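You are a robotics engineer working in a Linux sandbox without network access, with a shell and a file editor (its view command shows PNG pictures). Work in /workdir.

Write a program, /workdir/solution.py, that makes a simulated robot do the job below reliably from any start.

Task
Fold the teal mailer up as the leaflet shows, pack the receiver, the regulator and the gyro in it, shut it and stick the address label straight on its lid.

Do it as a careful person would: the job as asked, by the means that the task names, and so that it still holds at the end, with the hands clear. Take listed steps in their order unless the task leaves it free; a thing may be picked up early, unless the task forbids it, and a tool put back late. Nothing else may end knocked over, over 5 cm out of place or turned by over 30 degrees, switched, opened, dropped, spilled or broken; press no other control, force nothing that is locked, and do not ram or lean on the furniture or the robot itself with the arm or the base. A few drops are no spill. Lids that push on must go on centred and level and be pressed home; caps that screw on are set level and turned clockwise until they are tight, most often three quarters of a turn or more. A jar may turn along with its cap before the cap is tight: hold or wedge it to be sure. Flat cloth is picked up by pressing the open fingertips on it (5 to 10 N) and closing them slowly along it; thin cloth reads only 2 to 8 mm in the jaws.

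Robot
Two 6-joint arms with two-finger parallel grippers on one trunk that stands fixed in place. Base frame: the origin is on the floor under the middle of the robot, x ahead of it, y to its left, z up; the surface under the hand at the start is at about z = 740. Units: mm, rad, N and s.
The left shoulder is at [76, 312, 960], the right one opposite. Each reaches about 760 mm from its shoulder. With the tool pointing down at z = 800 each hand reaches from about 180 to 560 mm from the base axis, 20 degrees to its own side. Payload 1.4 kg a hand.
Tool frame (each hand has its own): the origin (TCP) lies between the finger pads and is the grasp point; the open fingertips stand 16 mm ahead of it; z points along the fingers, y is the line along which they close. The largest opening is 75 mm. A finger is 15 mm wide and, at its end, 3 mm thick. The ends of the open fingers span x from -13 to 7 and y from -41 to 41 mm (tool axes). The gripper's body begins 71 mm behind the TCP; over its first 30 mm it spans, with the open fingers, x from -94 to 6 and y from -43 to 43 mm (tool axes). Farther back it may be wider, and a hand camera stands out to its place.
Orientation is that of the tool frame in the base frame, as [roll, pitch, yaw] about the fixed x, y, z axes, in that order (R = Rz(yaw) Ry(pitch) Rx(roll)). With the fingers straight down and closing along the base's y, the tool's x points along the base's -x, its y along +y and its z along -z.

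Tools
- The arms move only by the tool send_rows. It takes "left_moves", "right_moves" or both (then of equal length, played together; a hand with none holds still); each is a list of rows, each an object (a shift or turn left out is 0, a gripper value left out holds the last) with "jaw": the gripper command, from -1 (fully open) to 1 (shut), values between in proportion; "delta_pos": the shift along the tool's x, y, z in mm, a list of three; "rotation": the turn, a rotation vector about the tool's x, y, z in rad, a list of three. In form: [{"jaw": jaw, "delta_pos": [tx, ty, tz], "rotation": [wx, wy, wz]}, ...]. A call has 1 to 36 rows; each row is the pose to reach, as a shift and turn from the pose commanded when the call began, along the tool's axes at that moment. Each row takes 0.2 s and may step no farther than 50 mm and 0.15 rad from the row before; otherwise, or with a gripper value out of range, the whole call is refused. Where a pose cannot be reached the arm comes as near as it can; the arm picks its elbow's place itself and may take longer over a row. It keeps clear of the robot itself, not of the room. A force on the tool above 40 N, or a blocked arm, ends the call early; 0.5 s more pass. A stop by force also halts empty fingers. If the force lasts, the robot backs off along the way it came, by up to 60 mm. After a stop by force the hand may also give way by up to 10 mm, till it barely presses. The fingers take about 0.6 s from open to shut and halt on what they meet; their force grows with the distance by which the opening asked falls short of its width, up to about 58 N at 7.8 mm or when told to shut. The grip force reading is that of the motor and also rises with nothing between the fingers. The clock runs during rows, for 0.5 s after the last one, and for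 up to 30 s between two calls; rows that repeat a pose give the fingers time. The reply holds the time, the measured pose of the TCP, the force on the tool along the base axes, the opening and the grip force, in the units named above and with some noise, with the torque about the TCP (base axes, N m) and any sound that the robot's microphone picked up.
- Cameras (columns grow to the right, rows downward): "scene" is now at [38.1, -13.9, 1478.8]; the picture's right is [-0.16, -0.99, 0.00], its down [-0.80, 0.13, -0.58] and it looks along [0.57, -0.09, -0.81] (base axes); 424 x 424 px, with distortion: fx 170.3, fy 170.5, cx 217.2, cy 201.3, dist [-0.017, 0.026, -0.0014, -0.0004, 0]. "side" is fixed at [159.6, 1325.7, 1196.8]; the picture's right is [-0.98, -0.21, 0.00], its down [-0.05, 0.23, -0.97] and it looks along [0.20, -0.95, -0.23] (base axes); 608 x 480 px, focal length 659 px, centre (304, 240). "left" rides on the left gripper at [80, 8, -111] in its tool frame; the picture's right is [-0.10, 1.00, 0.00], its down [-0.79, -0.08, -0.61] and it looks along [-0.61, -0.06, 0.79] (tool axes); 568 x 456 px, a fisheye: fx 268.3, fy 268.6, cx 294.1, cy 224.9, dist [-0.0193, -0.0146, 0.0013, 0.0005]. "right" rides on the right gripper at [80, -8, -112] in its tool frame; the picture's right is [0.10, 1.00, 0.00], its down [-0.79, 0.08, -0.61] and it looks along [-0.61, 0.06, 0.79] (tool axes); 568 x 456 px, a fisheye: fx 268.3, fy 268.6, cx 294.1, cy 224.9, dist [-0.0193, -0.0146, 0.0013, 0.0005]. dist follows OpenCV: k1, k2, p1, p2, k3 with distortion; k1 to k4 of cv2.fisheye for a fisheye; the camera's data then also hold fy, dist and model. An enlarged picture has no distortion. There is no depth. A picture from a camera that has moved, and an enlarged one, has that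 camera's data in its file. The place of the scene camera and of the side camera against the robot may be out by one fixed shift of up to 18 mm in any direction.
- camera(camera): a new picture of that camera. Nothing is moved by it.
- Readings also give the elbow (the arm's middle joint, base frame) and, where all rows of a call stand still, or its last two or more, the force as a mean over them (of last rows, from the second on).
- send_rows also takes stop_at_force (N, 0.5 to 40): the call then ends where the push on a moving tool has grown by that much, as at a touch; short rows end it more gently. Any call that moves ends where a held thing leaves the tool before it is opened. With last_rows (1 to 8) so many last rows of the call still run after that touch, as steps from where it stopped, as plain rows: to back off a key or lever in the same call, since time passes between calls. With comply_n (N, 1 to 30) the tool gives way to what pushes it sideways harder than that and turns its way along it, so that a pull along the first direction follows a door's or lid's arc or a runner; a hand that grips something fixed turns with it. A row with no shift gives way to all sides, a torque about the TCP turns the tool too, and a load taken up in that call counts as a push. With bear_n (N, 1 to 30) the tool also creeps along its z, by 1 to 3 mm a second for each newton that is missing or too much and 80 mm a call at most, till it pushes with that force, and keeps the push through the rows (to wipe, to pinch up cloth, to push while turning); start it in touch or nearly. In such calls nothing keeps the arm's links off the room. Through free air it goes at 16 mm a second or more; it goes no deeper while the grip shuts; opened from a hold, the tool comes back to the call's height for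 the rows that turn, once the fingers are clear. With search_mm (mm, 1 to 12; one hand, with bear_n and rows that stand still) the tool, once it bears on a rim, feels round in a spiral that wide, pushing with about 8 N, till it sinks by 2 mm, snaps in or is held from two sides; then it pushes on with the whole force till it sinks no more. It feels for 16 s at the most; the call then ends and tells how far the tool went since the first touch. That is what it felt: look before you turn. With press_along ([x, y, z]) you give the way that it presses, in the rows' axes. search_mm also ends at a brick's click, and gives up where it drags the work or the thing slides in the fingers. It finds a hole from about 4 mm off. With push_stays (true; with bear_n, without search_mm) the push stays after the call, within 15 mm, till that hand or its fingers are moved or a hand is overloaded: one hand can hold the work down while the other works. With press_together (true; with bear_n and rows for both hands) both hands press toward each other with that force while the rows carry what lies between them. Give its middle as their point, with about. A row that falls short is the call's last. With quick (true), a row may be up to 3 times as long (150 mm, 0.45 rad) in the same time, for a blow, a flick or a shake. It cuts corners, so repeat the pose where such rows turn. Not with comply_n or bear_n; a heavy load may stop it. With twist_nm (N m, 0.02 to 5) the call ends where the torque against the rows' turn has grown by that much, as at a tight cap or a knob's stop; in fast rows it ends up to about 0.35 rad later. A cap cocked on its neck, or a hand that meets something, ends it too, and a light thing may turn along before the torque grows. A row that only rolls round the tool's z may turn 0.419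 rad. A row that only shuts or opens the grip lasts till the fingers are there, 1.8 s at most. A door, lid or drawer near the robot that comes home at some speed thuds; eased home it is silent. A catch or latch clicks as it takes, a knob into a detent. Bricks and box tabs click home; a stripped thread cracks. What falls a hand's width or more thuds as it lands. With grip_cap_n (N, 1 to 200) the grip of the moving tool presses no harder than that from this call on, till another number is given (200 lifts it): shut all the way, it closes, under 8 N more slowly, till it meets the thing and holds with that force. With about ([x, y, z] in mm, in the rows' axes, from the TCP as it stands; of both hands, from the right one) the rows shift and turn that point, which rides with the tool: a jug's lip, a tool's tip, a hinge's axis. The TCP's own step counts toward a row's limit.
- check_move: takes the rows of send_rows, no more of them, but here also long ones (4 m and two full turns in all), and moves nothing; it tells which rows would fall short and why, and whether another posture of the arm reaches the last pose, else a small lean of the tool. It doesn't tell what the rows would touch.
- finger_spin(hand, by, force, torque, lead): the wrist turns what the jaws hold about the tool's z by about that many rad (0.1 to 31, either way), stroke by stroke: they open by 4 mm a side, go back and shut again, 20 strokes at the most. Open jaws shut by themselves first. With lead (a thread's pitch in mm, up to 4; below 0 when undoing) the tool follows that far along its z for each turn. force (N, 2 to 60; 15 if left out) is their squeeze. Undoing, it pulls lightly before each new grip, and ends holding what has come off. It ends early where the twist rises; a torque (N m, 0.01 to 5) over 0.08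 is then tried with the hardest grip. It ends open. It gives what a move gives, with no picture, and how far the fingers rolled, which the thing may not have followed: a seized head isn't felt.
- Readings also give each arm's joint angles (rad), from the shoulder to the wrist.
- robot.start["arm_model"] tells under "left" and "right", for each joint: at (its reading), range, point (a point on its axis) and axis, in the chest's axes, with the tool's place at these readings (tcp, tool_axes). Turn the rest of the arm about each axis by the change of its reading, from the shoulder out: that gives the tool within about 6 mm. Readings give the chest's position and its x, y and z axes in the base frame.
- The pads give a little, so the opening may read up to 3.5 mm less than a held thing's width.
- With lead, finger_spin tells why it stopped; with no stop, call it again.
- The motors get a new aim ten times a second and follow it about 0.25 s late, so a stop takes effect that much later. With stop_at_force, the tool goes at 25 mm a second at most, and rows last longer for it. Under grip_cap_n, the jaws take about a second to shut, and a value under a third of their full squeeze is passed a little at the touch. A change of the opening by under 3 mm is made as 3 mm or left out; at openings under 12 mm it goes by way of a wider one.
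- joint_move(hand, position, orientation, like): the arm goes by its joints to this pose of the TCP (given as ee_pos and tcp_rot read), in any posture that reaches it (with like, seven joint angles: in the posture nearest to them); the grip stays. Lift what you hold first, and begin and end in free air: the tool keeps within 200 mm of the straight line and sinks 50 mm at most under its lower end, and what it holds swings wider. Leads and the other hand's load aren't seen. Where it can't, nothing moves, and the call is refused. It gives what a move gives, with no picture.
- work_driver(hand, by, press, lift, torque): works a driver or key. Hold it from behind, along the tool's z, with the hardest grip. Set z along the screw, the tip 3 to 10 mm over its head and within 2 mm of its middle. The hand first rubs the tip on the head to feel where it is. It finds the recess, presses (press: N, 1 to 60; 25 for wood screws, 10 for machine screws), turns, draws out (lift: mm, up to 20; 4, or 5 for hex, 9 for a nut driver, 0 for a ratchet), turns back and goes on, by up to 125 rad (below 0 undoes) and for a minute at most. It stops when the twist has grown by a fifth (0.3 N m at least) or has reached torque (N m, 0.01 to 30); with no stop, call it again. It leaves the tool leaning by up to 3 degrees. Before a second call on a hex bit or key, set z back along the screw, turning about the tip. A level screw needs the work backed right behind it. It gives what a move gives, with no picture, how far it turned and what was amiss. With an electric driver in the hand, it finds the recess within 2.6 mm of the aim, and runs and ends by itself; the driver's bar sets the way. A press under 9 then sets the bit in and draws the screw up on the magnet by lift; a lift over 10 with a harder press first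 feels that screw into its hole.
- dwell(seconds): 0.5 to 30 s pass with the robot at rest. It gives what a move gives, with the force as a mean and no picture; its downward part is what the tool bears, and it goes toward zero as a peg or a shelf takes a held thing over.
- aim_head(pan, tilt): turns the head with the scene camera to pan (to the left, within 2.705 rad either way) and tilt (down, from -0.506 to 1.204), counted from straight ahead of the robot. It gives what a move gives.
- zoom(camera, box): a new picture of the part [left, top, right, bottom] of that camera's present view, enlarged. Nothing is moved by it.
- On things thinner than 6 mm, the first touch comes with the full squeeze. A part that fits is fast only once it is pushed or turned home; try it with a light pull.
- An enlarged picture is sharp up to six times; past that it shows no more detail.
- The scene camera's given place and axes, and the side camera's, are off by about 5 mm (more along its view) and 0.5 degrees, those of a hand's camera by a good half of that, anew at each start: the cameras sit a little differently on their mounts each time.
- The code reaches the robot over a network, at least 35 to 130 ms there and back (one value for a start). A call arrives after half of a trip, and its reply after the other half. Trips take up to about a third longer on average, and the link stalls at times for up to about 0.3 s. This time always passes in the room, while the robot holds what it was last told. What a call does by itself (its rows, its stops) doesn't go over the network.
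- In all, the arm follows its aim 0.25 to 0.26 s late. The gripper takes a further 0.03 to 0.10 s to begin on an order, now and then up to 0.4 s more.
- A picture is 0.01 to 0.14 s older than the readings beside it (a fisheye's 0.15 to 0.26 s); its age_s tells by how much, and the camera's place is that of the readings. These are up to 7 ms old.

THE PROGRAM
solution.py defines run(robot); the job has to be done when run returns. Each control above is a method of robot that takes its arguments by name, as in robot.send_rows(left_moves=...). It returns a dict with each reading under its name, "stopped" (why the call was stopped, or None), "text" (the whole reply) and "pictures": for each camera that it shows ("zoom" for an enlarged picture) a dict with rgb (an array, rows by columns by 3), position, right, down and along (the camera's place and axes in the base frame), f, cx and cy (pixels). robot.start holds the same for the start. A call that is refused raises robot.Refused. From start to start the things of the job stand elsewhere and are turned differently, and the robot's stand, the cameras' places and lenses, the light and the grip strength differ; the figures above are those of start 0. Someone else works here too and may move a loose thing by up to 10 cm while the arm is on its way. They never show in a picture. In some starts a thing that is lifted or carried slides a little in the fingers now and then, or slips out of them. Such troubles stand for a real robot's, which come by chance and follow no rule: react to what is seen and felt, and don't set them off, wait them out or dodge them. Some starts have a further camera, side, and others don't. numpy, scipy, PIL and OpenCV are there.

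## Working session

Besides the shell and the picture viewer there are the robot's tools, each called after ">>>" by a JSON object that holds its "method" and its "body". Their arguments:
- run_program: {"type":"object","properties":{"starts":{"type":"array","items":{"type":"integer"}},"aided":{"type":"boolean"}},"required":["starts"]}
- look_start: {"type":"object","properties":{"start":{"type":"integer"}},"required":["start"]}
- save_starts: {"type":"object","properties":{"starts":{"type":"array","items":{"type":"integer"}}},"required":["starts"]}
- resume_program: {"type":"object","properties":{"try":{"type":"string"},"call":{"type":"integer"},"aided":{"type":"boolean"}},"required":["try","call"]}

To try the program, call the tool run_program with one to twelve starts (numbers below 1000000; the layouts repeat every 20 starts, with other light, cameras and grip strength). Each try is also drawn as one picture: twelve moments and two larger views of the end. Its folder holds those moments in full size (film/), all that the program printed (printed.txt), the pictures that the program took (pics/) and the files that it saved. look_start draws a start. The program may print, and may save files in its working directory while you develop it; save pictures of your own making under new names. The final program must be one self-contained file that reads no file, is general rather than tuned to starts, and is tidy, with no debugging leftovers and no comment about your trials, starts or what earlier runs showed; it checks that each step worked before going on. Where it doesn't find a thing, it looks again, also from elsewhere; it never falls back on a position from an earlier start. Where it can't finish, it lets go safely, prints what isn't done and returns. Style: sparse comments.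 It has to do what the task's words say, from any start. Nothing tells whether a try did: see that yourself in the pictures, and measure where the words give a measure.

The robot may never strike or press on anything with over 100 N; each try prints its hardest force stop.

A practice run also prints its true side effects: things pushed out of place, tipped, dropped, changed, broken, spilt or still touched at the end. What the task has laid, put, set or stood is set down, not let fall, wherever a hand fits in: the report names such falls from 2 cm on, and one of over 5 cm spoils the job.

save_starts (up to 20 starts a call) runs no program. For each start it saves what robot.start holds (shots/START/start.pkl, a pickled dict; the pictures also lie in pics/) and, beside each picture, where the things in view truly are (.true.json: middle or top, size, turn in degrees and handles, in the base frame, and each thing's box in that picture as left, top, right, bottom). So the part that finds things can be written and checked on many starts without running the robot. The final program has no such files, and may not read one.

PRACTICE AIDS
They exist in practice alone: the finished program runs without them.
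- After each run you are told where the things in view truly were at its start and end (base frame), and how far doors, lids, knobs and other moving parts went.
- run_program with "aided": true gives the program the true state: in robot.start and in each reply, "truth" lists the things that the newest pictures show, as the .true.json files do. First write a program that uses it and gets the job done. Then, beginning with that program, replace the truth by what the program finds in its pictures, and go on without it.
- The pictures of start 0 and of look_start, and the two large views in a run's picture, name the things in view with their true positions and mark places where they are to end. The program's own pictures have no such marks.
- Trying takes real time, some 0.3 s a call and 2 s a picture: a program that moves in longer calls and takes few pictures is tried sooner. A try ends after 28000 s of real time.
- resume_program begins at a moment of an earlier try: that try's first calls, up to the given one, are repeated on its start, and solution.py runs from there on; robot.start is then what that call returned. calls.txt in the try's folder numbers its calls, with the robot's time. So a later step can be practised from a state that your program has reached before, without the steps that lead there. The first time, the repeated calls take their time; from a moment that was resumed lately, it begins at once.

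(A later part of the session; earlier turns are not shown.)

```bash
cd /workdir; cat dev/steps.py
```

```text
class Job(Base):
    def press(self, s, p, R, jaw, force, via=(), work=None):
        """Brings the holding hand down on a point and has it press there."""
        p = V(*p) - corner(R, -UP)
        self.go(s, work, [at(F=FREE), *via, at(p + UP * 28, R, jaw), at(p + UP * 11)])
        self.go(s, hold=[at(p - UP), at(F=-force * UP)], speed=16)

    def off(self, s, height):
        """The holding hand's place, lifted to this height."""
        return at(self.tip(s, 1) * V(1, 1, 0) + UP * height)

    def pry(self, s, panel, edge, R, width, push, lift, top):
        """Stands one finger pad against a flap's edge, pushes toward its crease and rises till it stays up."""
        out = V(*PANELS[panel][2], 0)
        lead = -width / 2 * R[:, 1] * np.sign(R[:, 1] @ out) + UP * 5 * abs(R[2, 0])
        start = V(*edge) + lead + 9 * out
        self.go(s, [at(start + UP * 36, R, jaw_for(width)), at(start + UP * 11)])
        self.settle(self.hands(s)[0])
        self.go(s, [at(start - UP), at(F=-2 * UP), at(V(*edge) + lead - UP, F=-1.5 * out - 2 * UP)], speed=13)
        brace = lambda f: at(F=0.5 * f * out - 18 * UP)
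        ramp = np.linspace(2, push, 5)
        way = [at(F=-f * out - 3 * UP) for f in ramp]
        for a in np.linspace(0, top, 8)[1:]:
            along, across = out * cosd(a) + UP * sind(a), UP * cosd(a) - out * sind(a)
            way.append(at(folded(panel, edge, {panel: a}) + lead, F=lift * min(a / 14, 1) * across - push * along))
        self.go(s, way, [brace(f) for f in ramp], speed=30)
        self.st(s, 'pried')  #D
        back = folded(panel, edge, {panel: top / 2}) + lead
        self.go(s, [at(back, F=FREE), at(back + 10 * out + 25 * UP)], brace(0), speed=80)
        self.st(s, 'free')  #D

    def choose_start(self):
        """The side to begin on, and the place nearest to the blank's own where both hands work on it with ease."""
        O, M, taken, best = self.O, self.M, cKDTree(np.vstack([self.taken, UP])), (np.inf,)
        outline = np.vstack([P[0, ::5] for P in CARDS.values()])
        work, hold = [at((110, 183, 48), PRY), self.grip(70)], [at((-40, 160, 30), PIN), at((-70, 0, 0), HOLD)]
        moves = product(range(-120, 31, 30), range(-90, 91, 30), range(-36, 37, 12), (1, -1))
        for toll, dx, dy, spin, s in sorted((np.hypot(x, y) / 20 + abs(a) / 6 + 4 * any((x, y, a)), x, y, a, s) for x, y, a, s in moves):
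            if toll > best[0]:
                break
            self.O, self.M = O + V(dx, dy, 0), rz(np.radians(spin)) @ M
            room = taken.query(self.O + outline @ self.M.T)[0].min() if toll else 99
            beside = taken.query(self.O + self.M @ V(175 * s, 183, 0))[0]
            lack = V(12 - room, 40 - beside, self.edge + 60 - self.O[0], *(25 - V(*self.ease(s, work, hold))))
            best = min(best, (toll + (np.maximum(lack, 0) ** 2).sum() / 15, s, self.O.tolist(), spin))
        self.O, self.M = O, M
        print('start', best)  #D
        return best[1], V(*best[2]), rz(np.radians(best[3])) @ M

    def glide(self, s, O, M, work, hold, **extra):
        """Takes the mailer's frame to a new place, with both hands riding along."""
        O0, M0, spin, ways = self.O, self.M, turn_of(self.M.T @ M), {h: [] for h in self.hands(s)}
        for t in np.linspace(0, 1, 5)[1:]:
            self.O, self.M = O0 + (O - O0) * t, M0 @ turn(spin * t)
            for way, pose in zip(ways.values(), (work, hold)):
                way.append(self.world(s, pose))
        self.move(ways, **extra)

    def drag(self, O, M, spot):
        """Both hands press on the mailer and slide it."""
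        def both(*way, **extra):
            self.go(1, list(way), [mirrored(w) for w in way], **extra)
        p = V(*spot) - corner(DRAG, -UP)
        hover = at(p + UP * 60, DRAG, SHUT)
        self.fly(1, hover, mirrored(hover))
        both(at(p + UP * 11))
        both(at(p - UP), at(F=-4 * UP), speed=16)
        pulls = [at(p - UP, DRAG, F=1.8 * self.M.T @ unit(O + M @ (p * V(s, 1, 0)) - self.O - self.M @ (p * V(s, 1, 0))) - 4 * UP) for s in (1, -1)]
        self.glide(1, O, M, pulls[0], at(*mirrored(pulls[0])[:3], pulls[1][3]), speed=50)
        self.st(1, 'dragged', True)  #D
        both(at(F=-2 * UP), at(F=FREE), hover, speed=100)

    def pinch_wing(self, s):
        self.fly(s, at((115, 140, 70), PRY, jaw_for(60)), at((-55, 120, 70), PIN, OPEN))
        self.press(s, (-40, 160, CARD), PIN, OPEN, 18)
        self.pry(s, 'wing+', (135.4, 183, 0), PRY, 60, 12, 4, 52)
        L = self.grip(0)[1]
        low = V(124, 184, 3) + 30 * L[:, 1] * np.sign(L[2, 1])
        self.go(s, [at(low + V(30, 0, 35), L), at(low + V(30, 0, 0))], speed=100)
        self.go(s, [at(low), self.grip(0), at(jaw=SHUT)], speed=50, grip_cap_n=20)
        self.st(s, 'pinch')  #D

    def grip(self, back, front=0, across=0, along=0):
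        """The pose of the hand that pinches the wing, with the base tipped up about the front crease."""
        B, c, a = rx(np.radians(front)), V(0, -FRONT, 0), back + front
        Q, t = fold({'back': back, 'wing+': np.interp(a, (80, 110), (55, 30))})['wing+']
        R = B @ Q @ rz(np.radians(min(a * 0.75 - 15, 54))) @ ori((-1, 0, 0), (0, -1, 0))
        return at(c + B @ (Q @ V(121, 184, CARD / 2) + t - c) + 10 * R[:, 2], R, F=rx(np.radians(a)) @ V(0, along, across))

    def lift_lid(self, s):
        self.press(s, (-70, 0, CARD), HOLD, SHUT, 16, [self.off(s, 28)])
        self.go(s, [self.grip(a, 0, 3) for a in np.linspace(0, 70, 7)[1:]], speed=80)
        self.wait(2)
        self.st(s, 'top')  #D
        self.go(s, [self.grip(a) for a in (60, 50, 40)], speed=90)
        self.go(s, hold=[at(F=FREE), self.off(s, 30)])
        self.st(s, 'rest')  #D

    def first_folds(self, s, O):
        """Breaks the long creases, and on the way carries the blank by its wing to where it is folded."""
        self.pinch_wing(s)
        self.lift_lid(s)
        self.glide(s, O, SQUARE, self.grip(40), at((-130, -40, 70), HOLD), speed=70)
        self.st(s, 'carried')  #D
        self.angles = {'back': 40, 'wing' + TAG[s]: 55}
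        self.locate('back')
        self.st(s, 'located')  #D
        self.break_front(s)

    def break_front(self, s):
        self.press(s, (40, -76, CARD), lean(0.45, 0.46, 180), SHUT, 17, work=self.grip(40))
        self.go(s, [self.grip(a, 0, 3, -np.interp(a, (40, 70), (1, 4))) for a in np.linspace(40, 98, 7)[1:]], speed=80)
        self.wait(3)
        self.st(s, 'upright')  #D
        self.go(s, [self.grip(a) for a in (84, 70, 56)] + [self.grip(54, f, 0.5, 2.5) for f in range(10, 61, 10)], speed=80)
        self.wait(4)
        self.st(s, 'top')  #D
        self.go(s, [self.grip(58, 46, 0.7), self.grip(56, 35), at(jaw=OPEN), at()], speed=80)
        self.go(s, [at(self.tip(s) - 55 * self.grip(56, 35)[1][:, 2]), at(jaw=SHUT)], grip_cap_n=200)
        self.go(s, hold=[at(F=FREE), at((40, -74, 20))], speed=15)
        self.go(s, at((170, -40, 150), ori((-1, 0.35, -1), (1, -1, 0))), [at((30, -75, 60)), at((-170, -40, 150))])
        self.st(s, 'free')  #D

    def crease_front(self, rest):
        R = lean(-0.9, 0.08, -4)

        def push(a, force=0, gap=0):
            edge = folded('front', (34, -119.3, 0), {'front': a})
            face = folded('front', (34, -np.interp(a, (90, 135), (96, 104)), 0), {'front': a})
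            tip = edge - UP * min(20, edge[2] - 8) if a < 85 else face
            way = V(-0.1, sind(max(a, 90)), min(cosd(a), 0.2 * cosd(a)))
            return at(tip + V(0, 37.5 - gap, 4), R, OPEN, force * way)
        start = push(rest, 0, 11)[0]
        self.press(1, (-55, 30, CARD), lean(0.55, 0, 180), jaw_for(30), 20, work=[at(start + UP * 60, R, OPEN), at(start + UP * 25)])
        self.go(1, at(start), speed=40)
        angles = np.linspace(rest, 138, 11)
        force = np.interp(angles, (rest, 50, 80, 95, 120, 138), (1, 3, 4.2, 5.5, 6.5, 9))
        self.go(1, [push(*af) for af in zip(angles, force)], [at(F=(0, -0.3 * f, -20)) for f in force], speed=40)
        self.wait(3)
        self.st(1, 'over')  #D
        self.go(1, [push(120, 4), push(100, 1), push(84), push(68), at(push(68)[0] + V(30, 0, 60))], at(F=(0, 0, -20)), speed=90)
        self.st(1, 'free')  #D

    def on_lid(self, a, force=0, y=238, clear=0, drag=0):
        """The shut fingers behind the back wall or the lid, with the wall at this angle."""
        R = ori(blend(a, (50, 90, 122), [(-1, 0.48, -0.6), (-1, 0.1, -0.8), (-0.8, -0.2, -1)]), (0, -1, 0))
        panel = 'tuck' if y > TUCK else 'lid' if y > LID else 'back'
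        p, R, jaw, F = behind(panel, (np.interp(y, (106, 238), (36, 56)), y), {'back': a}, R, force)
        return at(p + V(clear, 0, 0), R, jaw, F - drag * force * V(0, cosd(a), sind(a)))

    def crease_back(self, rest):
        push = self.on_lid
        self.press(1, (-203, 0, CARD), lean(0.55, 0, 180), OPEN, 18, [self.off(1, 28), at((-203, 0, 40))], work=[at((160, -20, 150)), push(75, clear=100)])
        self.go(1, [push(rest - 9, clear=60), push(rest - 9)], speed=120)
        self.go(1, [push(a, np.interp(a, (rest, rest * 1.8), (0, 2.6))) for a in np.linspace(rest, 134, 10)], speed=110)
        self.st(1, 'tuck')  #D
        self.go(1, [push(133, 170 / (y - FRONT), y, drag=0.5) for y in (215, 185, 160, 135, 113)], speed=70)
        self.st(1, 'wall')  #D

        def bear(force):
            p = self.felt(1)
            a = np.degrees(np.arctan2(p[2] - CARD / 2, p[1] - FRONT))
            return a, at(p + V(0, -sind(a), cosd(a)) * 2, F=push(a, force, 113, drag=0.3)[3])
        for force in (8, 11, 13, 15, 17, 19, 20):
            self.go(1, bear(force)[1])
            self.st(1, (force, bear(0)[0].round()))  #D
            if bear(0)[0] > 148:
                break
        self.go(1, bear(9)[1])
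        self.wait(3)
        self.st(1, 'over')  #D
        self.go(1, [push(135, 2, 113), push(122, 0, 160)] + [push(a) for a in (116, 104, 92, 79)] + [push(79, clear=100)], speed=140)
        self.st(1, 'free')  #D

    def hold_front(self, s, via=(), work=None):
        """The holding hand pinches the front wall, keeps it upright and bears on it."""
        p, R = PINCH
        self.go(s, work, [*via, at(p + V(0, -8, 55), R, OPEN)])
        self.go(s, hold=at(p + V(0, -8, 0)), speed=90)
        self.go(s, hold=[at(p, jaw=jaw_for(20)), at(jaw=SHUT), at(), at(), at(F=-15 * UP)], speed=15)
        self.st(s, 'holds', True)  #D

    def stand_back(self, s):
        push = self.on_lid
        self.go(s, [at((190, 40, 170)), push(60, clear=100), push(60)])
        self.go(s, [push(75, 0.5), push(92, 1.5)], speed=110)
        self.st(s, 'stood')  #D
        self.go(s, [push(78), push(78, clear=100), at((200, 0, 170))])
        self.st(s, 'free')  #D

    def flatten_wing(self, s):
        """Pushes the pinched wing back out of the side wall's way."""
        R = lean(-0.15, 0.8, -60)

        def push(w, force=0):
            Q, t = fold({'back': 88, 'lid': np.interp(w, (-20, 10), (-12, 0)), 'wing+': w})['wing+']
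            return at(Q @ V(125, 186, CARD) + t - corner(R, -Q[:, 2]), R, SHUT, -force * Q[:, 2])
        self.go(s, [at(push(35)[0] + V(25, -45, 0), R, SHUT), at(push(35)[0] + V(0, -18, 0))])
        self.go(s, [push(w, 1.3) for w in (25, 10, -5, -20, -35)], speed=70)
        self.wait(2)
        self.st(s, 'back')  #D
        self.go(s, [push(-10), at(push(0)[0] + V(15, -50, 0))], speed=120)
        self.st(s, 'free')  #D

    def fold_ear(self, s, wall):
        keys = {'back': [(-1.15, -0.17, -86), (-1.25, -0.2, -82), (-1.7, -0.2, -87), (-2, 0.4, -100), (-1.7, 1.1, -120), (-1.25, 1.35, -146)],
                'front': [(-0.6, 0.3, 16), (-0.65, 0.4, 16), (-0.9, 0.45, 11), (-1, 0.35, 9), (-1, 0.25, 9), (-1, 0.1, 10)]}[wall]

        def push(e, force=0):
            R = lean(*blend(e, range(0, 151, 30), keys))
            return behind(wall + ' ear+', blend(e, (30, 100), [(132, 80), (127, 85)]) * (1, 1 if wall == 'back' else -1), {wall: np.interp(e, (80, 150), (87, 77 if wall == 'back' else 87)), wall + ' ear+': e}, R, force)
        start = push(-42)
        self.go(s, [at(start[0] + (V(50, 0, 55) if wall == 'back' else V(10, 0, 70)), start[1], SHUT), start])
        self.go(s, [push(e, np.interp(e, (0, 150), (1.5, 2.6))) for e in range(-26, 157, 13)], speed=70)
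        self.wait(4)
        self.st(s, wall)  #D
        self.go(s, [push(e) for e in (130, 105, 80, 65)] + [at(push(65)[0] + V(45, -10, 55))], speed=100)
        self.st(s, 'free')  #D

    def raise_side(self, s):
        self.pry(s, 'inner+', (222, 0, 0), lean(-0.14, 0.25, -90), 40, 10, 3, 70)
        R = lean(-0.45, 0.55, -90)
        edge = lambda x, z, F: at((x + 2, -4, z + 2), R, SHUT, F)
        self.go(s, [edge(245, 55, FREE), edge(241, 8, FREE)])
        way = [edge(SIDE + r * cosd(a), r * sind(a), 1.6 * V(-sind(a), 0, cosd(a))) for a, r in zip((15, 30, 45, 60, 74, 86, 97), (110, 110, 106, 100, 94, 88, 84))]
        self.go(s, [edge(232, 3, FREE), edge(208, 3, FREE)], speed=40)
        self.st(s, 'under')  #D
        self.go(s, [edge(203, 16, FREE)] + way[:3], speed=60)
        self.st(s, 'half')  #D
        self.go(s, way[3:], speed=60)
        self.st(s, 'raised')  #D

    def roll_side(self, s):
        def bend(a, r, width=66):
            R = lean(np.interp(a, (45, 120), (-0.45, -0.05)), 0.58, -90)
            top = min(a - 32, 88)
            Q, t = fold({'outer+': 90, 'top+': top, 'inner+': a - top})['inner+']
            tip = Q @ V(INNER + r, -12, 0) + t - corner(R, Q[:, 2]) * V(0, 1, 1) - 1.5 * Q[:, 2] * V(1, 0, 0)
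            force = np.interp(r, (15, 25, 40), (8, 5.6, 3.8)) * blend(a, (45, 90, 135), [(-0.8, 0, -0.6), (-0.2, 0, -1), (0.2, 0, -1)])
            return at(tip + R[:, 1] * np.sign(R[0, 1]) * width / 2, R, jaw_for(width), force)
        p, R = bend(40, 15, 0)[:2]
        self.go(s, [at(p + V(14, 0, 14), R, F=FREE), at(bend(40, 15)[0] + V(8, 0, 10), jaw=jaw_for(66))], speed=80)
        way = [bend(a, r) for a, r in ((48, 15), (62, 15), (76, 16), (90, 18), (105, 22), (120, 27), (135, 33), (148, 40))]
        self.go(s, way, [at(F=(-0.6 * w[3][0], 0, -15)) for w in way], speed=22)
        self.st(s, 'rolled')  #D
        if self.felt(s)[2] > 45: return  #D
        for attempt in range(2):
            if self.seat(s):
                return
            self.go(s, [at((90, -35, 90), lean(-0.05, 0.58, -90), jaw_for(50))])

    def seat(self, s):
        """Squeezes the rolled wall shut, drags its tabs into the slots and presses them home."""
        self.go(s, at((90, -10, 20), lean(-0.05, 0.58, -90), F=FREE), at(F=-15 * UP), speed=40)
        self.go(s, at(jaw=jaw_for(35)))
        for squeeze in range(5):
            self.go(s, [at(jaw=jaw_for(24))] * 2 + [at(jaw=SHUT)] * 3)
            self.st(s, 'shut')  #D
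            if self.width(self.hands(s)[0]) < 12.5:
                break
        if self.clicks < 2:
            self.go(s, at(jaw=SHUT), grip_cap_n=9)
            self.go(s, [at(F=-14 * UP), at((90, -10, 13))] + [at()] * 3, speed=12)
            self.st(s, 'slid')  #D
< truncated lines 265-336 >
        self.st(s, 'free')  #D

    def shut_lid(self, s):
        """One hand backs the box; the other straddles lid and tuck flap and steers them in."""
        def straddle(l, t, gap=0, load=1.0):
            (P, a), (Q, b) = (fold({'back': 90, 'lid': l, 'tuck': t})[n] for n in ('lid', 'tuck'))
            R = rx(np.radians(0.6 * l - 4)) @ lean(np.interp(l, (10, 65), (-1.1, -0.6)), 0, 0)
            span = R[:, 1] * np.sign(R[1, 1])
            near = Q @ V(-10, TUCK + np.interp(l, (15, 60), (35, 31)), 0) + b - corner(R, Q[:, 2]) * V(0, 1, 1) + 3 * span * (span @ Q[:, 2] > 0)
            width = gap + (P @ V(0, TUCK, 0) + a - near) @ P[:, 2] / (span @ P[:, 2])
            bend = (36 + 1.9 * (t - 58)) / 35
            force = bend * Q[:, 2] + (l > 9) * (np.interp(l, (14, 30), (170, 290)) - bend * (35 + 109 * cosd(t))) / 90 * P[:, 2]
            return at(near + span * width / 2, R, jaw_for(width), load * force)
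        stop = behind('back', (-30, 104), {'back': 90}, ori((0.78, -0.1, -0.6), (0, -1, 0)))
        start = straddle(-3, 57, 24, 0)
        self.go(s, [at(start[0] + V(90, 0, 40), *start[1:]), at(start[0] + V(8, 2, 14))],
                [at(stop[0] + V(-100, 22, 50), stop[1], SHUT), at(stop[0] + V(0, 16, 0))])
        self.go(s, start, stop, speed=30)
        self.st(s, 'start', True)  #D
        for way in (((4, 66, 16), (7, 80, 12), (7, 95, 8), (7, 108, 3)), ((14, 108), (26, 108), (38, 108), (50, 108)), ((62, 108),), ((72, 107),)):
            self.settle(self.hands(s)[0])
            self.go(s, [straddle(*w) for w in way], [at(F=(0, min(-straddle(*w)[3][1], 0), 0)) for w in way], speed=35)
            self.st(s, (way[-1], straddle(*way[-1])[3].round(1)), True)  #D

        def press(l, tilt, width, force):
            R = rx(np.radians(tilt)) @ lean(-0.6, 0, 0)
            P, a = fold({'back': 90, 'lid': l})['lid']
            tip = P @ V(-10, TUCK - 16, 0) + a - corner(R, P[:, 2]) * V(0, 1, 1)
            return at(tip - width / 2 * R[:, 1] * np.sign(R[1, 1]), R, jaw_for(width), force * P[:, 2])
        self.go(s, press(75, 20, 36, 3.5), at(F=FREE), speed=30)
        self.st(s, 'rolled')  #D
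        self.go(s, press(80, 5, 50, 3.5), speed=30)
        self.st(s, 'opened')  #D
        self.go(s, press(90, 5, 60, 4.5), speed=30)
        self.st(s, 'down')  #D
        for f in (8, 12):
            self.go(s, at(F=-f * UP))
            self.st(s, f)  #D
        self.wait(3)
        self.go(s, [at(F=FREE), at((0, -60, 130))], [at(stop[0] + V(0, 16, 0)), at(stop[0] + V(-100, 22, 50))], speed=60)
        self.st(s, 'free')  #D

    def spot(self, cam, colour, shape, centre, reach, turns=range(0, 180, 10)):
        """Looks for a solid of one colour around a place. Gives where it stands and how it is turned, or None."""
        shift, spin, score = search(cam, colour, [shape + centre], centre, reach, turns, 2)
        place = lambda x: (centre + shift + V(*x[:2], 0), rz(spin + x[2]))
        x, _, agree, share = fit(cam, colour, lambda x: [place(x)[0] + shape @ place(x)[1].T], (4, 4, 0.15), 6)
        print('  spot', colour, place(x)[0], np.degrees(spin + x[2]).round(1), round(score, 2), agree, round(share, 2))  #D
        if score > 0.5 and agree > 15 and share > 0.6:
            return place(x)

    def seek(self, colour, shape, z, near, **extra):
        """Looks around a likely place first, then all over the table, then with the hands' cameras."""
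        side = np.sign(near[1] - 1)
        for x, y, reach in ((*near[:2], 130), (450, 300 * side, 260), (450, 0, 260), (450, -300 * side, 260)):
            found = self.spot(self.scene_view(V(x, y, z), reach + 50), colour, shape, V(x, y, z), reach, **extra)
            if found:
                return found
        for y in (330, 150):
            self.pair(V(400, 0, TABLE), (y, -20, 200), lean(-0.2, 0.4, -90))
            self.wait(0.5)
            for h, s in SIGN.items():
                found = self.spot(self.hand_view(h), colour, shape, V(420, -s * (y - 30), z), 220, **extra)
                if found:
                    return found

    def pick(self, name, p, P):
        """Takes a part across its width, the fingers leaning as they have to in the box. Gives the side and the lean."""
        colour, size, _ = PARTS[name]
        s = -1 if p[1] > self.O[1] - 60 else 1
        h = self.hands(s)[0]

        def toll(flip, pitch, roll):
            R = P @ rz(np.radians(flip)) @ rx(np.radians(roll)) @ ry(-np.radians(pitch)) @ ori(-UP, (-1, 0, 0))
            ease = min(self.arm[h].ease(p + UP * z, R) for z in (0, 60))
            return (abs(pitch - 31) / 7) ** 1.5 + (abs(roll) / 6) ** 1.5 + max(21 - ease, 0) ** 2 / 6, pitch, R.tolist()
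        for _ in range(4):
            _, pitch, R = min(toll(*o) for o in product((0, 180), range(-11, 46, 7), range(-18, 19, 6)))
            self.move({h: [(self.aim(h)[0] * V(1, 1, 0) + UP * (TABLE + 110),)]})
            self.travel({h: (p + UP * 90, V(*R), jaw_for(size[1] + 26))})
            self.move({h: [(p + UP * 36,)]})
            self.settle(h)
            self.wait(0.5)
            found = self.spot(self.hand_view(h), colour, block(*size), p, 120)
            if not found:
                return None
            (p, P), before = found, (p, P)
            spin = (turn_of(P @ before[1].T)[2] + np.pi / 2) % np.pi - np.pi / 2
            if np.linalg.norm(p - before[0]) < 20 and abs(spin) < 0.2:
                break
        self.move({h: [(p + UP * 24, rz(spin) @ V(*R)), (p + UP * 4,)]}, speed=40)
        self.move({h: [at(jaw=SHUT)] + [at()] * 4}, grip_cap_n=15 if pitch > 15 else 8)
        self.st(s, ('grip', pitch))  #D
        if abs(self.width(h) - size[1]) < 5 and self.move({h: [(p + UP * 45,)]}, speed=100):
            return s, pitch
        self.move({h: [at(jaw=jaw_for(size[1] + 26)), at(), at(), (p + UP * 110,)]}, grip_cap_n=200)

    def put(self, name, s, pitch):
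        _, size, x = PARTS[name]
        x, y = s * x, -1 if pitch > 15 else -6
        R, h = lean(x / 370, 0.6 if pitch > 15 else 0.5, -90), self.hands(s)[0]
        holds = lambda: self.width(h) > size[1] - 6
        if self.fly(s, at((165, -15, 60), R)) and self.go(s, at((150, -15, 100))) and holds():
            self.locate()
            self.settle(h)
            if self.go(s, [at((x, -12, 100)), at((x, y, 60)), at((x, y, 26))], speed=100) and holds():
                self.go(s, [at((x, y, 7)), at(F=-3 * UP)], speed=18)
        self.st(s, 'down')  #D
        self.go(s, [at(F=FREE), at(jaw=jaw_for(size[1] + 7)), at(), at()], grip_cap_n=200)
        tip = self.tip(s)
        self.go(s, [at(tip + UP * 23), at(V(tip[0], tip[1] - 11, max(tip[2] + 23, 100)))], speed=70)
        self.go(s, at(*ASIDE))

    def pack(self, name):
        colour, size, x = PARTS[name]
        near = V(450, 300, 0)
        for _ in range(5):
            found = self.seek(colour, block(*size), TABLE + 4, near)
            if not found:
                break
            near = found[0]
            if (np.abs(self.M.T @ (near - self.O)) < (72, 42, 20)).all():
                return
            held = self.pick(name, *found)
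            if held:
                self.put(name, *held)
                near = self.O + self.M @ V(x, 0, 0)
            else:
                self.pair(self.O, *ASIDE)
        raise Stuck(f'the {name} is not in the mailer')

    def find_label(self):
        found = self.seek('white', LABEL, LABEL_Z, V(350, -380, 0), turns=range(-140, -39, 5))
        if not found:
            raise Stuck('the label is not in sight')
        return found

    def label_grasp(self, p, L):
        """The side, heading and slope with which a hand best takes the label's free end, and the turn that the box then needs."""
        def toll(s, heading, slope):
            arm, ease = self.arm[self.hands(s)[0]], []
            for tip, R, _, _ in self.label_way(heading, slope)[1::2]:
                M = L * V(s, 1, 1)
                ease.append(arm.ease(p + M @ tip, M @ R * V(1, s, 1)))
            q, _ = arm.solve(p, M @ R * V(1, s, 1))
            beyond = p[1] - min(k[1] for k in arm.fk(q, True)[4:6])
            spin = s * (30 - heading) * (heading < 20)
            return ((slope - 35) / 4 + abs(heading - 30) / 30 + (spin != 0) + max(beyond - 140, 0) ** 2 / 300
                    + (np.maximum(18 - V(*ease), 0) ** 2).sum() / 20, s, heading, slope, spin)
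        best = min(toll(*o) for o in product((1, -1), range(-15, 66, 5), range(35, 56, 5)))
        print('label', best)  #D
        return best[1:]

    def label_way(self, heading, slope):
        R = rz(np.radians(heading)) @ rx(-np.radians(slope)) @ ori((0, 1, 0), (-1, 0, 0))
        tip, ahead = V(np.interp(heading, (-30, 30, 60), (-15, 15, 28)), -21, 0), V(-sind(heading), cosd(heading), 0)
        return [at(tip + d, R) for d in (70 * UP - 35 * ahead, -35 * ahead, 0, V(0, -8, 10), V(0, -20, 30), V(0, -35, 60))]

    def lay(self, heading):
        """The hand's poses from holding the label over the lid, far end down, to where most of it lies flat."""
        skew = max(heading - 30, 0)
        B, (tip, R, _, _) = rz(np.radians(skew)), self.label_way(heading, 0)[2]
        tip = tip + V(4, -3, 64)
        length = B[:, 1] @ (V(-42, 33, 0) - tip)

        def pose(slope, free, up=0):
            a = np.radians(slope)
            ahead, high = (np.sin(a) / a, (1 - np.cos(a)) / a) if free < length else (np.cos(a), np.sin(a))
            return at(tip + B @ V(0, free * (1 - ahead), free * high + up), B @ rx(-a) @ B.T @ R)
        return [pose(44, length, 32), pose(35, length, 15), pose(35, length), pose(33, length - 8), pose(32, 37)]

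    def take_label(self):
        p, L = self.find_label()
        s, heading, slope, spin = self.label_grasp(p, L)
        if spin:
            self.drag(self.O, rz(np.radians(spin)) @ SQUARE, (62, 0, 65))
            self.park()
            self.locate()
        box = self.O, self.M
        way, h = self.label_way(heading, slope), self.hands(s)[0]
        self.O, self.M = p, L
        self.fly(s, at(*way[0][:2], jaw_for(44)))
        self.go(s, way[1])
        self.settle(h)
        self.go(s, at())
        self.spot(self.hand_view(h), 'white', LABEL, p, 120, range(-140, -39, 5))  #D
        self.go(s, way[2], speed=40)
        self.go(s, [at(jaw=SHUT), at(), at()])
        self.st(s, 'label')  #D
        self.go(s, way[3:], speed=25)
        self.O, self.M = box
        return s, heading

    def stick_label(self, s, heading):
        way = self.lay(heading)
        self.go(s, way[0])
        self.fly(s, hold=at((-150, 30, 150), lean(0.6, -0.1, 180), SHUT))
        self.settle(self.hands(s)[0])
        self.go(s, way[1], speed=60)
        self.lab(s, 'over')  #D
        self.go(s, way[2:], speed=15)
        self.lab(s, 'laid')  #D
        self.go(s, hold=[at((-18, 22, 100)), at((-18, 22, 76))])
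        self.go(s, hold=[at((-18, 22, 65)), at(F=-8 * UP)], speed=15)
        self.go(s, [at(self.tip(s) + 3 * UP, jaw=jaw_for(12)), at(), at()])
        back = V(sind(heading), -cosd(heading), 0)
        self.go(s, [at(self.tip(s) + back * d + UP * z) for d, z in ((14, 0), (28, 3), (50, 23))], speed=20)
        self.go(s, at(self.tip(s) + V(40, 0, 25)), [at(F=FREE), self.off(s, 85)])
        self.fly(s, at(*ASIDE, SHUT))
        self.lab(s, 'stuck')  #D
        dabs = [at(F=FREE)]
        for x, y in ((-28, 22), (28, 22), (28, -22), (0, -22), (-28, -22), (0, 0)):
            dabs += [at((x, y, 76)), at((x, y, 65)), at(F=-7 * UP), at(F=FREE), at((x, y, 76))]
        self.go(s, hold=dabs + [at((-150, 0, 150))], speed=40)
        self.lab(s, 'dabbed')  #D

    def stage(self, k):
        right, left = self.bounds if k else (0, 0)
        if k == 0:
            self.call('aim_head', pan=0, tilt=1.08)
            print(self.calibrate())
            self.park()
            self.locate()
            self.survey()
            self.bounds = right, left = self.corridor()
            ahead = self.taken[(np.abs(self.taken[:, 1] - self.O[1]) < 90) & (self.taken[:, 0] > self.O[0]), 0].min(initial=800)
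            self.depth = np.clip(ahead - 215, 370, 400)
            print('corridor', right, left, ahead, self.depth)
        if k == 1:
            goal = V(max(self.depth, 380), np.clip(0, right + 232, left - 270), TABLE)
            self.pinched, O, M = self.choose_start()
            if not np.allclose(O + M[0], self.O + self.M[0]):
                self.drag(O, M, (85, 10, CARD))
                self.locate()
                self.st(1, 'located')
            self.first_folds(self.pinched, goal)
            self.angles = {'front': 26, 'back': 53, 'wing' + TAG[self.pinched]: 27}
            self.locate('front', 'back')
            self.st(1, 'located')
        if k == 2:
            self.crease_front(26)
            self.angles['front'] = 82
            self.locate('front', 'back')
            self.st(1, 'located')
            self.crease_back(52)
            self.go(1, at((190, -40, 150)), [at(F=FREE), self.off(1, 40), at((-170, -40, 170))])
            self.angles['back'] = 86
            self.locate('front', 'back')
            self.st(1, 'located')
        if k == 3:
            self.hold_front(-1)
            self.shift(-1, np.clip(0, right + 232, left - 270))
            self.locate()
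            self.st(-1, 'located')
            self.close_side(-1, self.pinched)
            self.go(-1, at(*ASIDE))
            self.let_go(-1)
            self.angles.update(WALLS[-1], front=88, back=88)
            self.locate()
            self.st(1, 'located')
        if k == 4:
            self.hold_front(1)
            self.shift(1, max(0, right + 340))
            self.locate()
            self.st(1, 'located')
            self.close_side(1, self.pinched)
            self.go(1, at(*ASIDE))
            self.shift(1, max(0, right + 300))
            self.let_go(1)
            self.angles = {**WALLS[1], **WALLS[-1], 'front': 89, 'back': 89}
            self.pair(self.O, *ASIDE)
            self.locate()
            self.st(1, 'located')
        if k == 5:
            for name in PARTS:
                self.pack(name)
            self.locate()
        if k == 6:
            for s in (1, -1):
                self.hold_front(s)
                self.twist_wing(s)
                self.squeeze_wing(s)
                self.angles['wing' + TAG[s]] = 98
                self.see(s, 'wing')
                if s > 0:
                    self.let_go(s)
                    self.locate()
            self.fold_tuck(-1)
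            self.angles['tuck'] = 57
            self.fly(-1, at(*ASIDE, SHUT))
            self.let_go(-1)
            self.locate('tuck')
            self.st(1, 'located')
        if k == 7:
            self.shut_lid(1)
            self.angles.update(lid=91, tuck=88, back=90)
            self.pair(self.O, *ASIDE)
            self.locate('lid')
            self.st(1, 'located')
        if k == 8:
            self.park()
            self.stick_label(*self.take_label())
            self.park()
```

```bash
cd /workdir; sed -n 258,340p dev/steps.py
```

```text
            self.st(s, 'shut')  #D
            if self.width(self.hands(s)[0]) < 12.5:
                break
        if self.clicks < 2:
            self.go(s, at(jaw=SHUT), grip_cap_n=9)
            self.go(s, [at(F=-14 * UP), at((90, -10, 13))] + [at()] * 3, speed=12)
            self.st(s, 'slid')  #D
        self.go(s, [at(F=FREE), at(jaw=jaw_for(35)), at(), at(), at((90, -28, 90))], grip_cap_n=200)
        self.go(s, [at((86, -15, 90), lean(-0.1, 0.45, -60), SHUT), at((86, -8, 78))])
        self.st(s, 'let go')  #D
        self.go(s, [at((86, -6, 66)), at(F=-22 * UP), at()], speed=15)
        self.st(s, 'pressed')  #D
        self.go(s, [at(F=FREE), at((92, -20, 95))])
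        return self.clicks >= 2

    def shift(self, s, y):
        """The holding hand slides the mailer along the table and sets it square."""
        self.go(s, hold=at(F=FREE))
        self.O, self.M = V(self.depth, y, TABLE), SQUARE
        self.go(s, hold=[at(*PINCH), at(), at(F=-15 * UP)], speed=70)
        self.st(s, 'shifted', True)  #D

    def let_go(self, s):
        self.go(s, hold=[at(F=FREE), at(jaw=jaw_for(30)), at(), at(self.tip(s, 1) + V(-20, 0, 60))], speed=100)
        self.go(s, hold=mirrored(at(*ASIDE, SHUT)))

    def close_side(self, s, pinched):
        self.fold_ear(s, 'back')
        if s < 0:
            self.stand_back(s)
        self.fold_ear(s, 'front')
        if s == pinched:
            self.flatten_wing(s)
        self.see(s, 'ears')  #D
        self.clicks = 0
        self.raise_side(s)
        self.roll_side(s)

    def fold_tuck(self, s):
        """Pinches the tuck flap from the side and rolls it forward."""
        def grip(t, out=0, pull=0):
            Q, c = fold({'back': BACK, 'lid': -t / 4.2 if pull else -3, 'tuck': t})['tuck']
            R = Q @ rz(np.radians(26)) @ ori((-1, 0, 0), (0, -1, 0))
            return at(Q @ V(58, TUCK + 33, CARD / 2) + c - out * R[:, 2], R, F=(0, pull, 0))
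        self.go(s, [at((180, 30, 200), lean(-1.15, 0.1, -10), OPEN), grip(0, 60)])
        self.go(s, [grip(0), at(jaw=SHUT), at(), at()], speed=90, grip_cap_n=20)
        self.st(s, 'pinch')  #D
        self.go(s, [grip(t, pull=0.4 + t / 90) for t in np.linspace(0, 108, 9)[1:]])
        self.wait(3)
        self.st(s, 'over')  #D
        self.go(s, [grip(88, pull=0.7), grip(60), at(jaw=jaw_for(24)), at(), grip(60, 70)], grip_cap_n=200)
        self.st(s, 'free')  #D

    def twist_wing(self, s):
        """Pinches a wing and twists it forward."""
        def grip(w, out=0, jaw=None):
            Q, c = fold({'back': BACK, 'wing+': w})['wing+']
            R = Q @ rz(np.radians(38)) @ ori((-1, 0, 0), (0, -1, 0))
            return at(Q @ V(114, 178, CARD / 2) + c - out * R[:, 2], R, jaw)
        self.go(s, [at((200, 20, 170), lean(-1.2, 0.2, -15)), grip(0, 60, OPEN)])
        self.go(s, [grip(0), at(jaw=SHUT), at(), at()], speed=90, grip_cap_n=20)
        self.st(s, 'pinch')  #D
        self.go(s, [grip(w) for w in np.linspace(0, 113, 8)[1:]])
        self.wait(2)
        self.st(s, 'over')  #D
        self.go(s, [grip(w) for w in (95, 78, 60)] + [at(jaw=jaw_for(30)), at(), grip(60, 60)], grip_cap_n=200)
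        self.st(s, 'free')  #D

    def squeeze_wing(self, s):
        """Folds a wing flat against the lid, so that it stays square to it."""
        R = lean(-2.25, 0, 0)
        fork = lambda x, near, far, F=FREE: at((x, (near + far) / 2, 126), R, jaw_for(far - near), F)
        self.go(s, [at((140, 40, 160), R, jaw_for(56)), fork(114, 24, 80)])
        self.go(s, [fork(100, 24, 80), fork(85, 24, 78, (-2.5, 0, 0)), fork(72, 25, 68, (-3, 0, 0)), fork(56, 30, 64, (-1.5, 0, 0))], speed=35)
        self.st(s, 'swept')  #D
        self.go(s, [fork(50, 38, 61), at((48, 57, 126), jaw=SHUT), at(), at()], speed=35, grip_cap_n=8)
        self.wait(3)
        self.st(s, 'over')  #D
        self.go(s, [fork(50, 30, 66), fork(70, 15, 72), fork(100, 15, 75), at((160, 30, 150), lean(-1.5, 0.1, -10))], speed=80, grip_cap_n=200)
        self.st(s, 'free')  #D

    def shut_lid(self, s):
        """One hand backs the box; the other straddles lid and tuck flap and steers them in."""
```

```bash
cd /workdir; cat dev/core.py
```

```text
from itertools import product

import numpy as np
import cv2
from scipy.ndimage import map_coordinates
from scipy.optimize import least_squares
from scipy.spatial import cKDTree
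from scipy.spatial.transform import Rotation

HANDS = ('right', 'left')
SIGN = {'right': 1, 'left': -1}
TABLE = 740.0
TIP = np.array([0.0, 0.0, 16.0])


def V(*v):
    return np.array(v, float)


def unit(v):
    v = np.asarray(v, float)
    return v / np.linalg.norm(v, axis=-1, keepdims=True)


def rx(a):
    c, s = np.cos(a), np.sin(a)
    return np.array([[1, 0, 0], [0, c, -s], [0, s, c]])


def ry(a):
    c, s = np.cos(a), np.sin(a)
    return np.array([[c, 0, s], [0, 1, 0], [-s, 0, c]])


def rz(a):
    c, s = np.cos(a), np.sin(a)
    return np.array([[c, -s, 0], [s, c, 0], [0, 0, 1]])


def turn(w):
    return cv2.Rodrigues(np.array(w, float))[0]


def turn_of(R):
    return Rotation.from_matrix(R).as_rotvec()


def ori(z, x):
    """The tool's axes, from where its fingers point and the side its camera is on."""
    z = unit(z)
    x = unit(np.asarray(x, float) - z * np.dot(x, z))
    return np.stack([x, np.cross(z, x), z], 1)


def cosd(a):
    return np.cos(np.radians(a))


def sind(a):
    return np.sin(np.radians(a))


# ---------------------------------------------------------------- arms

class Arm:
    """Kinematics of one arm, and the map between its readings and its true pose."""
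    UPPER, FORE, BEND, WRIST, FLANGE = 264.0, 252.4, 0.24, 74.0, V(44, 0, 166.3)
    LOW = V(-2.583, -1.535, 0.30, -1.535, 0.035, -2.059)
    HIGH = V(3.019, 2.059, 3.054, 1.535, 3.106, 2.059)
    FRICTION = np.radians([0.2, 0.7, 0.42, 0.28, 0.42, 0.38])
    STIFF = V(80, 80, 80, 11, 11, 11) * 1000
    BODY = V((-84, -33, -73), (-84, 33, -73), (-4, -33, -73), (-4, 33, -73), (-44, 0, -125), (87, 0, -120))
    RADII = V(17, 17, 17, 17, 30, 22, 45, 40, 36)
    # joint offsets, base shift, base tilt, camera shift, camera turn
    SPREAD = np.r_[[0.04] * 6, [4.0] * 3, [0.006] * 3, [3.0] * 3, [0.004] * 3]
    USUAL = np.zeros(18)

    def __init__(self, hand):
        self.hand, self.sign = hand, SIGN[hand]
        self.root = V(60, -300 * self.sign, 960)
        self.cal = self.USUAL
        self.slack = np.zeros(6)
        self.trim = np.zeros(6)
        self.push = np.zeros(3)
        self.sent = self.goal = self.drive = self.q = None

    def fk(self, q, links=False):
        R = rz(self.sign * q[0])
        shoulder = self.root + R[:, 0] * 20
        elbow = shoulder + R @ V(np.sin(q[1]), 0, np.cos(q[1])) * self.UPPER
        a = q[1] + q[2] - self.BEND
        wrist = elbow + R @ V(np.sin(a), 0, np.cos(a)) * self.FORE
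        R = R @ ry(q[1] + q[2] + q[3])
        hub, motor = wrist + R[:, 2] * self.WRIST, R[:, 0]
        R = R @ rx(self.sign * (q[4] - np.pi / 2)) @ rz(self.sign * q[5])
        p = hub + R @ self.FLANGE
        return (p, R, shoulder, elbow, wrist, hub, motor) if links else (p, R)

    def ik(self, p, R):
        """Joint angles for a pose, and how far they stay from their ends (rad)."""
        w = p - R @ self.FLANGE - self.root
        yaw = np.arctan2(w[1], w[0])
        Q = rz(-yaw) @ R
        pitch = np.arctan2(Q[0, 2], Q[2, 2]) % (2 * np.pi)
        Q = ry(-pitch) @ Q
        swing = np.arctan2(-Q[1, 2], Q[2, 2])
        Q = rx(-swing) @ Q
        u = np.hypot(w[0], w[1]) - 20 - self.WRIST * np.sin(pitch)
        v = w[2] - self.WRIST * np.cos(pitch)
        c = (u * u + v * v - self.UPPER ** 2 - self.FORE ** 2) / (2 * self.UPPER * self.FORE)
        e = np.arccos(np.clip(c, -1, 1))
        lift = np.arctan2(u, v) - np.arctan2(self.FORE * np.sin(e), self.UPPER + self.FORE * np.cos(e))
        q = V(self.sign * yaw, lift, e + self.BEND, pitch - lift - e - self.BEND,
              np.pi / 2 + self.sign * swing, self.sign * np.arctan2(Q[1, 0], Q[0, 0]))
        return q, min((q - self.LOW).min(), (self.HIGH - q).min()) - max(c - 1, 0) * 2

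    def give(self, q, force, moment=(0, 0, 0), at=TIP):
        """How far the joints yield to a load on the tool."""
        p, R, shoulder, elbow, wrist, hub, motor = self.fk(q, True)
        across = rz(self.sign * q[0])[:, 1]
        axes = np.array([V(0, 0, self.sign), across, across, across, motor * self.sign, R[:, 2] * self.sign])
        levers = np.cross(axes, p + R @ at - np.array([self.root, shoulder, elbow, wrist, hub, hub]))
        return (levers @ force + axes @ moment) / self.STIFF

    def ease(self, tip, R):
        """How comfortable a pose is: the least of the joints' margins (degrees), the spare reach and the room to the trunk (mm)."""
        q, margin = self.solve(tip - R @ TIP, R)
        p, R, shoulder, _, wrist, hub, motor = self.fk(q, True)
        balls = np.vstack([p + self.BODY @ R.T, wrist, hub, hub - 75 * motor])
        room = np.linalg.norm(np.maximum(np.abs(balls - (0, 0, 830)) - (160, 450, 30), 0), axis=1) - self.RADII
        return min(room.min() + 8, np.degrees(margin), 0.7 * (self.UPPER + self.FORE - np.linalg.norm(wrist - shoulder)))

    def true(self, q, cal=None):
        cal = self.cal if cal is None else cal
        p, R = self.fk(q + cal[:6])
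        B = turn(cal[9:12])
        return self.root + cal[6:9] + B @ (p - self.root), B @ R

    def eye(self, q, cal=None):
        """The pose that the tool seems to have, to go by its camera."""
        cal = self.cal if cal is None else cal
        p, R = self.true(q, cal)
        return p + R @ cal[12:15], R @ turn(cal[15:])

    def solve(self, p, R):
        """The readings at which the tool truly has this pose."""
        B = turn(self.cal[9:12])
        q, _ = self.ik(self.root + B.T @ (p - self.root - self.cal[6:9]), B.T @ R)
        q = q - self.cal[:6]
        return q, min((q - self.LOW).min(), (self.HIGH - q).min())


def project(cam, P):
    d = (np.asarray(P, float) - cam['p']) @ cam['R']
    x, y, z = d[..., 0], d[..., 1], d[..., 2]
    k = cam['dist']
    if cam['fisheye']:
        r = np.hypot(x, y) + 1e-9
        t = np.arctan2(r, z)
        s = np.minimum(t, 1.5) ** 2
        t = t * (1 + s * (k[0] + s * (k[1] + s * (k[2] + s * k[3]))))
        x, y = x * t / r, y * t / r
    else:
        z = np.maximum(z, 1e-3)
        x, y = x / z, y / z
        if k is not None:
            s = np.minimum(x * x + y * y, 4)
            g = 1 + s * (k[0] + s * (k[1] + s * k[4]))
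            x, y = (x * g + 2 * k[2] * x * y + k[3] * (s + 2 * x * x),
                    y * g + k[2] * (s + 2 * y * y) + 2 * k[3] * x * y)
    return np.stack([cam['cx'] + cam['f'] * x, cam['cy'] + cam['fy'] * y], -1)


def camera_of(pic):
    R = Rotation.from_matrix(np.stack([pic['right'], pic['down'], pic['along']], 1)).as_matrix()
    return dict(rgb=np.asarray(pic['rgb']), p=V(*pic['position']), R=R, f=pic['f'], fy=pic.get('fy', pic['f']),
                cx=pic['cx'], cy=pic['cy'], dist=pic.get('dist'), fisheye=pic.get('model') == 'fisheye')


class Motion:
    """Moves both hands along paths of true poses."""

    def __init__(self, robot):
        self.robot, self.clicks = robot, 0
        self.arm = {h: Arm(h) for h in HANDS}
        self.note(robot.start)
        for h in HANDS:
            self.resync(h)

    def note(self, reply):
        if 'left_ee_pos' in reply:
            self.reply = reply
            self.clicks += sum(line.count('click') for line in reply['text'].splitlines() if line.startswith('heard'))
            for h, arm in self.arm.items():
                arm.read = (V(*reply[h + '_ee_pos']), Rotation.from_euler('xyz', reply[h + '_tcp_rot']).as_matrix())
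                arm.q = arm.ik(*arm.read)[0]
        return reply

    def call(self, name, **args):
        return self.note(getattr(self.robot, name)(**args))

    def resync(self, h):
        arm = self.arm[h]
        arm.sent, arm.goal, arm.drive = arm.read, arm.q, arm.q
        arm.slack, arm.trim, arm.push = np.zeros(6), np.zeros(6), np.zeros(3)

    def recover(self, h):
        """After a row fell short, tells the commanded pose from the load on the motors."""
        arm = self.arm[h]
        arm.goal = arm.q
        arm.drive = arm.q - arm.give(arm.q, self.reply[h + '_force'], 1000 * V(*self.reply[h + '_moment']), 0 * TIP)
        arm.sent, arm.push = arm.fk(arm.drive), -V(*self.reply[h + '_force'])

    def pose(self, h):
        """True pose of the fingertips."""
        p, R = self.arm[h].true(self.arm[h].q)
        return p + R @ TIP, R

    def aim(self, h):
        p, R = self.arm[h].true(self.arm[h].goal)
        return p + R @ TIP, R

    def width(self, h):
        return self.reply[h + '_gripper_width']

    def move(self, paths, speed=200.0, rate=0.6, **extra):
        """paths: for each hand a list of (fingertip place, axes, jaw, force); None keeps a value."""
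        at = {h: (*self.aim(h), self.arm[h].push) for h in paths}
        steps = {h: [] for h in paths}
        for k in range(max(len(w) for w in paths.values())):
            legs, n = {}, 1
            for h, way in paths.items():
                p, R, jaw, F = (*way[min(k, len(way) - 1)], *[None] * 4)[:4]
                p, R, F = (old if new is None else np.asarray(new, float) for old, new in zip(at[h], (p, R, F)))
                spin = turn_of(at[h][1].T @ R)
                legs[h] = (p, R, F, spin, jaw)
                n = max(n, np.linalg.norm(p - at[h][0]) / (0.2 * speed), np.linalg.norm(spin) / (0.2 * rate),
                        np.linalg.norm(F - at[h][2]) / 2)
            n = int(np.ceil(n - 1e-6))
            for h, (p, R, F, spin, jaw) in legs.items():
                p0, R0, F0 = at[h]
                for t in np.arange(1, n + 1) / n:
                    Q = R0 @ turn(spin * t)
                    q, _ = self.arm[h].solve(p0 + (p - p0) * t - Q @ TIP, Q)
                    steps[h].append((q, jaw, F0 + (F - F0) * t))
                at[h] = (p, R, F)
        return self.play(steps, **extra)

    def travel(self, goals, speed=250.0):
        """Goes by the joints, through free air, to these poses (fingertip place, axes, jaw)."""
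        ends = {h: self.arm[h].solve(p - R @ TIP, R)[0] for h, (p, R, _) in goals.items()}
        n = 1
        for h, q in ends.items():
            way = [self.arm[h].fk(u) for u in np.linspace(self.arm[h].goal, q, 21)]
            for (p0, R0), (p1, R1) in zip(way, way[1:]):
                n = max(n, 20 * np.linalg.norm(p1 - p0) / (0.2 * min(speed, 200)), 20 * np.linalg.norm(turn_of(R0.T @ R1)) / 0.11)
        n = int(np.ceil(n)) + 1
        return self.play({h: [(u, goals[h][2], np.zeros(3)) for u in np.linspace(self.arm[h].goal, q, n + 1)[1:]]
                          for h, q in ends.items()})

    def settle(self, *hands):
        """Takes up the sag of arms that stand in free air."""
        for h in hands:
            arm = self.arm[h]
            arm.trim = np.clip(arm.trim + 0.7 * (arm.goal - arm.q), -0.02, 0.02)

    def drives(self, h, seq):
        """Joint commands that make up for friction and give the force asked at the fingertips."""
        arm = self.arm[h]
        out = [(arm.ik(*arm.sent)[0], None)]
        for q, jaw, force in seq:
            drive = q + arm.give(q, force)
            arm.slack = np.clip(arm.slack + (drive - arm.drive) / 0.004, -1, 1)
            arm.goal, arm.drive, arm.push = q, drive, force
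            out.append((np.clip(drive + arm.slack * arm.FRICTION + arm.trim, arm.LOW + 0.003, arm.HIGH - 0.003), jaw))
        return out

    def play(self, steps, **extra):
        drives = {h: self.drives(h, seq) for h, seq in steps.items()}
        poses = {h: [] for h in steps}
        for k in range(1, len(next(iter(drives.values())))):
            ends = [(self.arm[h].fk(d[k - 1][0]), self.arm[h].fk(d[k][0])) for h, d in drives.items()]
            n = 1 + int(max(max(np.linalg.norm(b[0] - a[0]) / 46, np.linalg.norm(turn_of(a[1].T @ b[1])) / 0.14) for a, b in ends))
            for h, d in drives.items():
                poses[h] += [(*self.arm[h].fk(q), d[k][1]) for q in np.linspace(d[k - 1][0], d[k][0], n + 1)[1:]]
        for first in range(0, len(next(iter(poses.values()))), 36):
            args = {}
            for h, seq in poses.items():
                p0, R0 = self.arm[h].sent
                args[h + '_moves'] = [{'delta_pos': (R0.T @ (p - p0)).tolist(), 'rotation': turn_of(R0.T @ R).tolist(),
                                       **({} if jaw is None else {'jaw': float(jaw)})} for p, R, jaw in seq[first:first + 36]]
                self.arm[h].sent = seq[first:first + 36][-1][:2]
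            reply = self.call('send_rows', **args, **extra)
            if reply['stopped']:
                for h in HANDS:
                    self.resync(h)
                return False
            if 'hand out of reach' in reply['text']:
                for h in steps:
                    self.recover(h)
                return False
        return True
```

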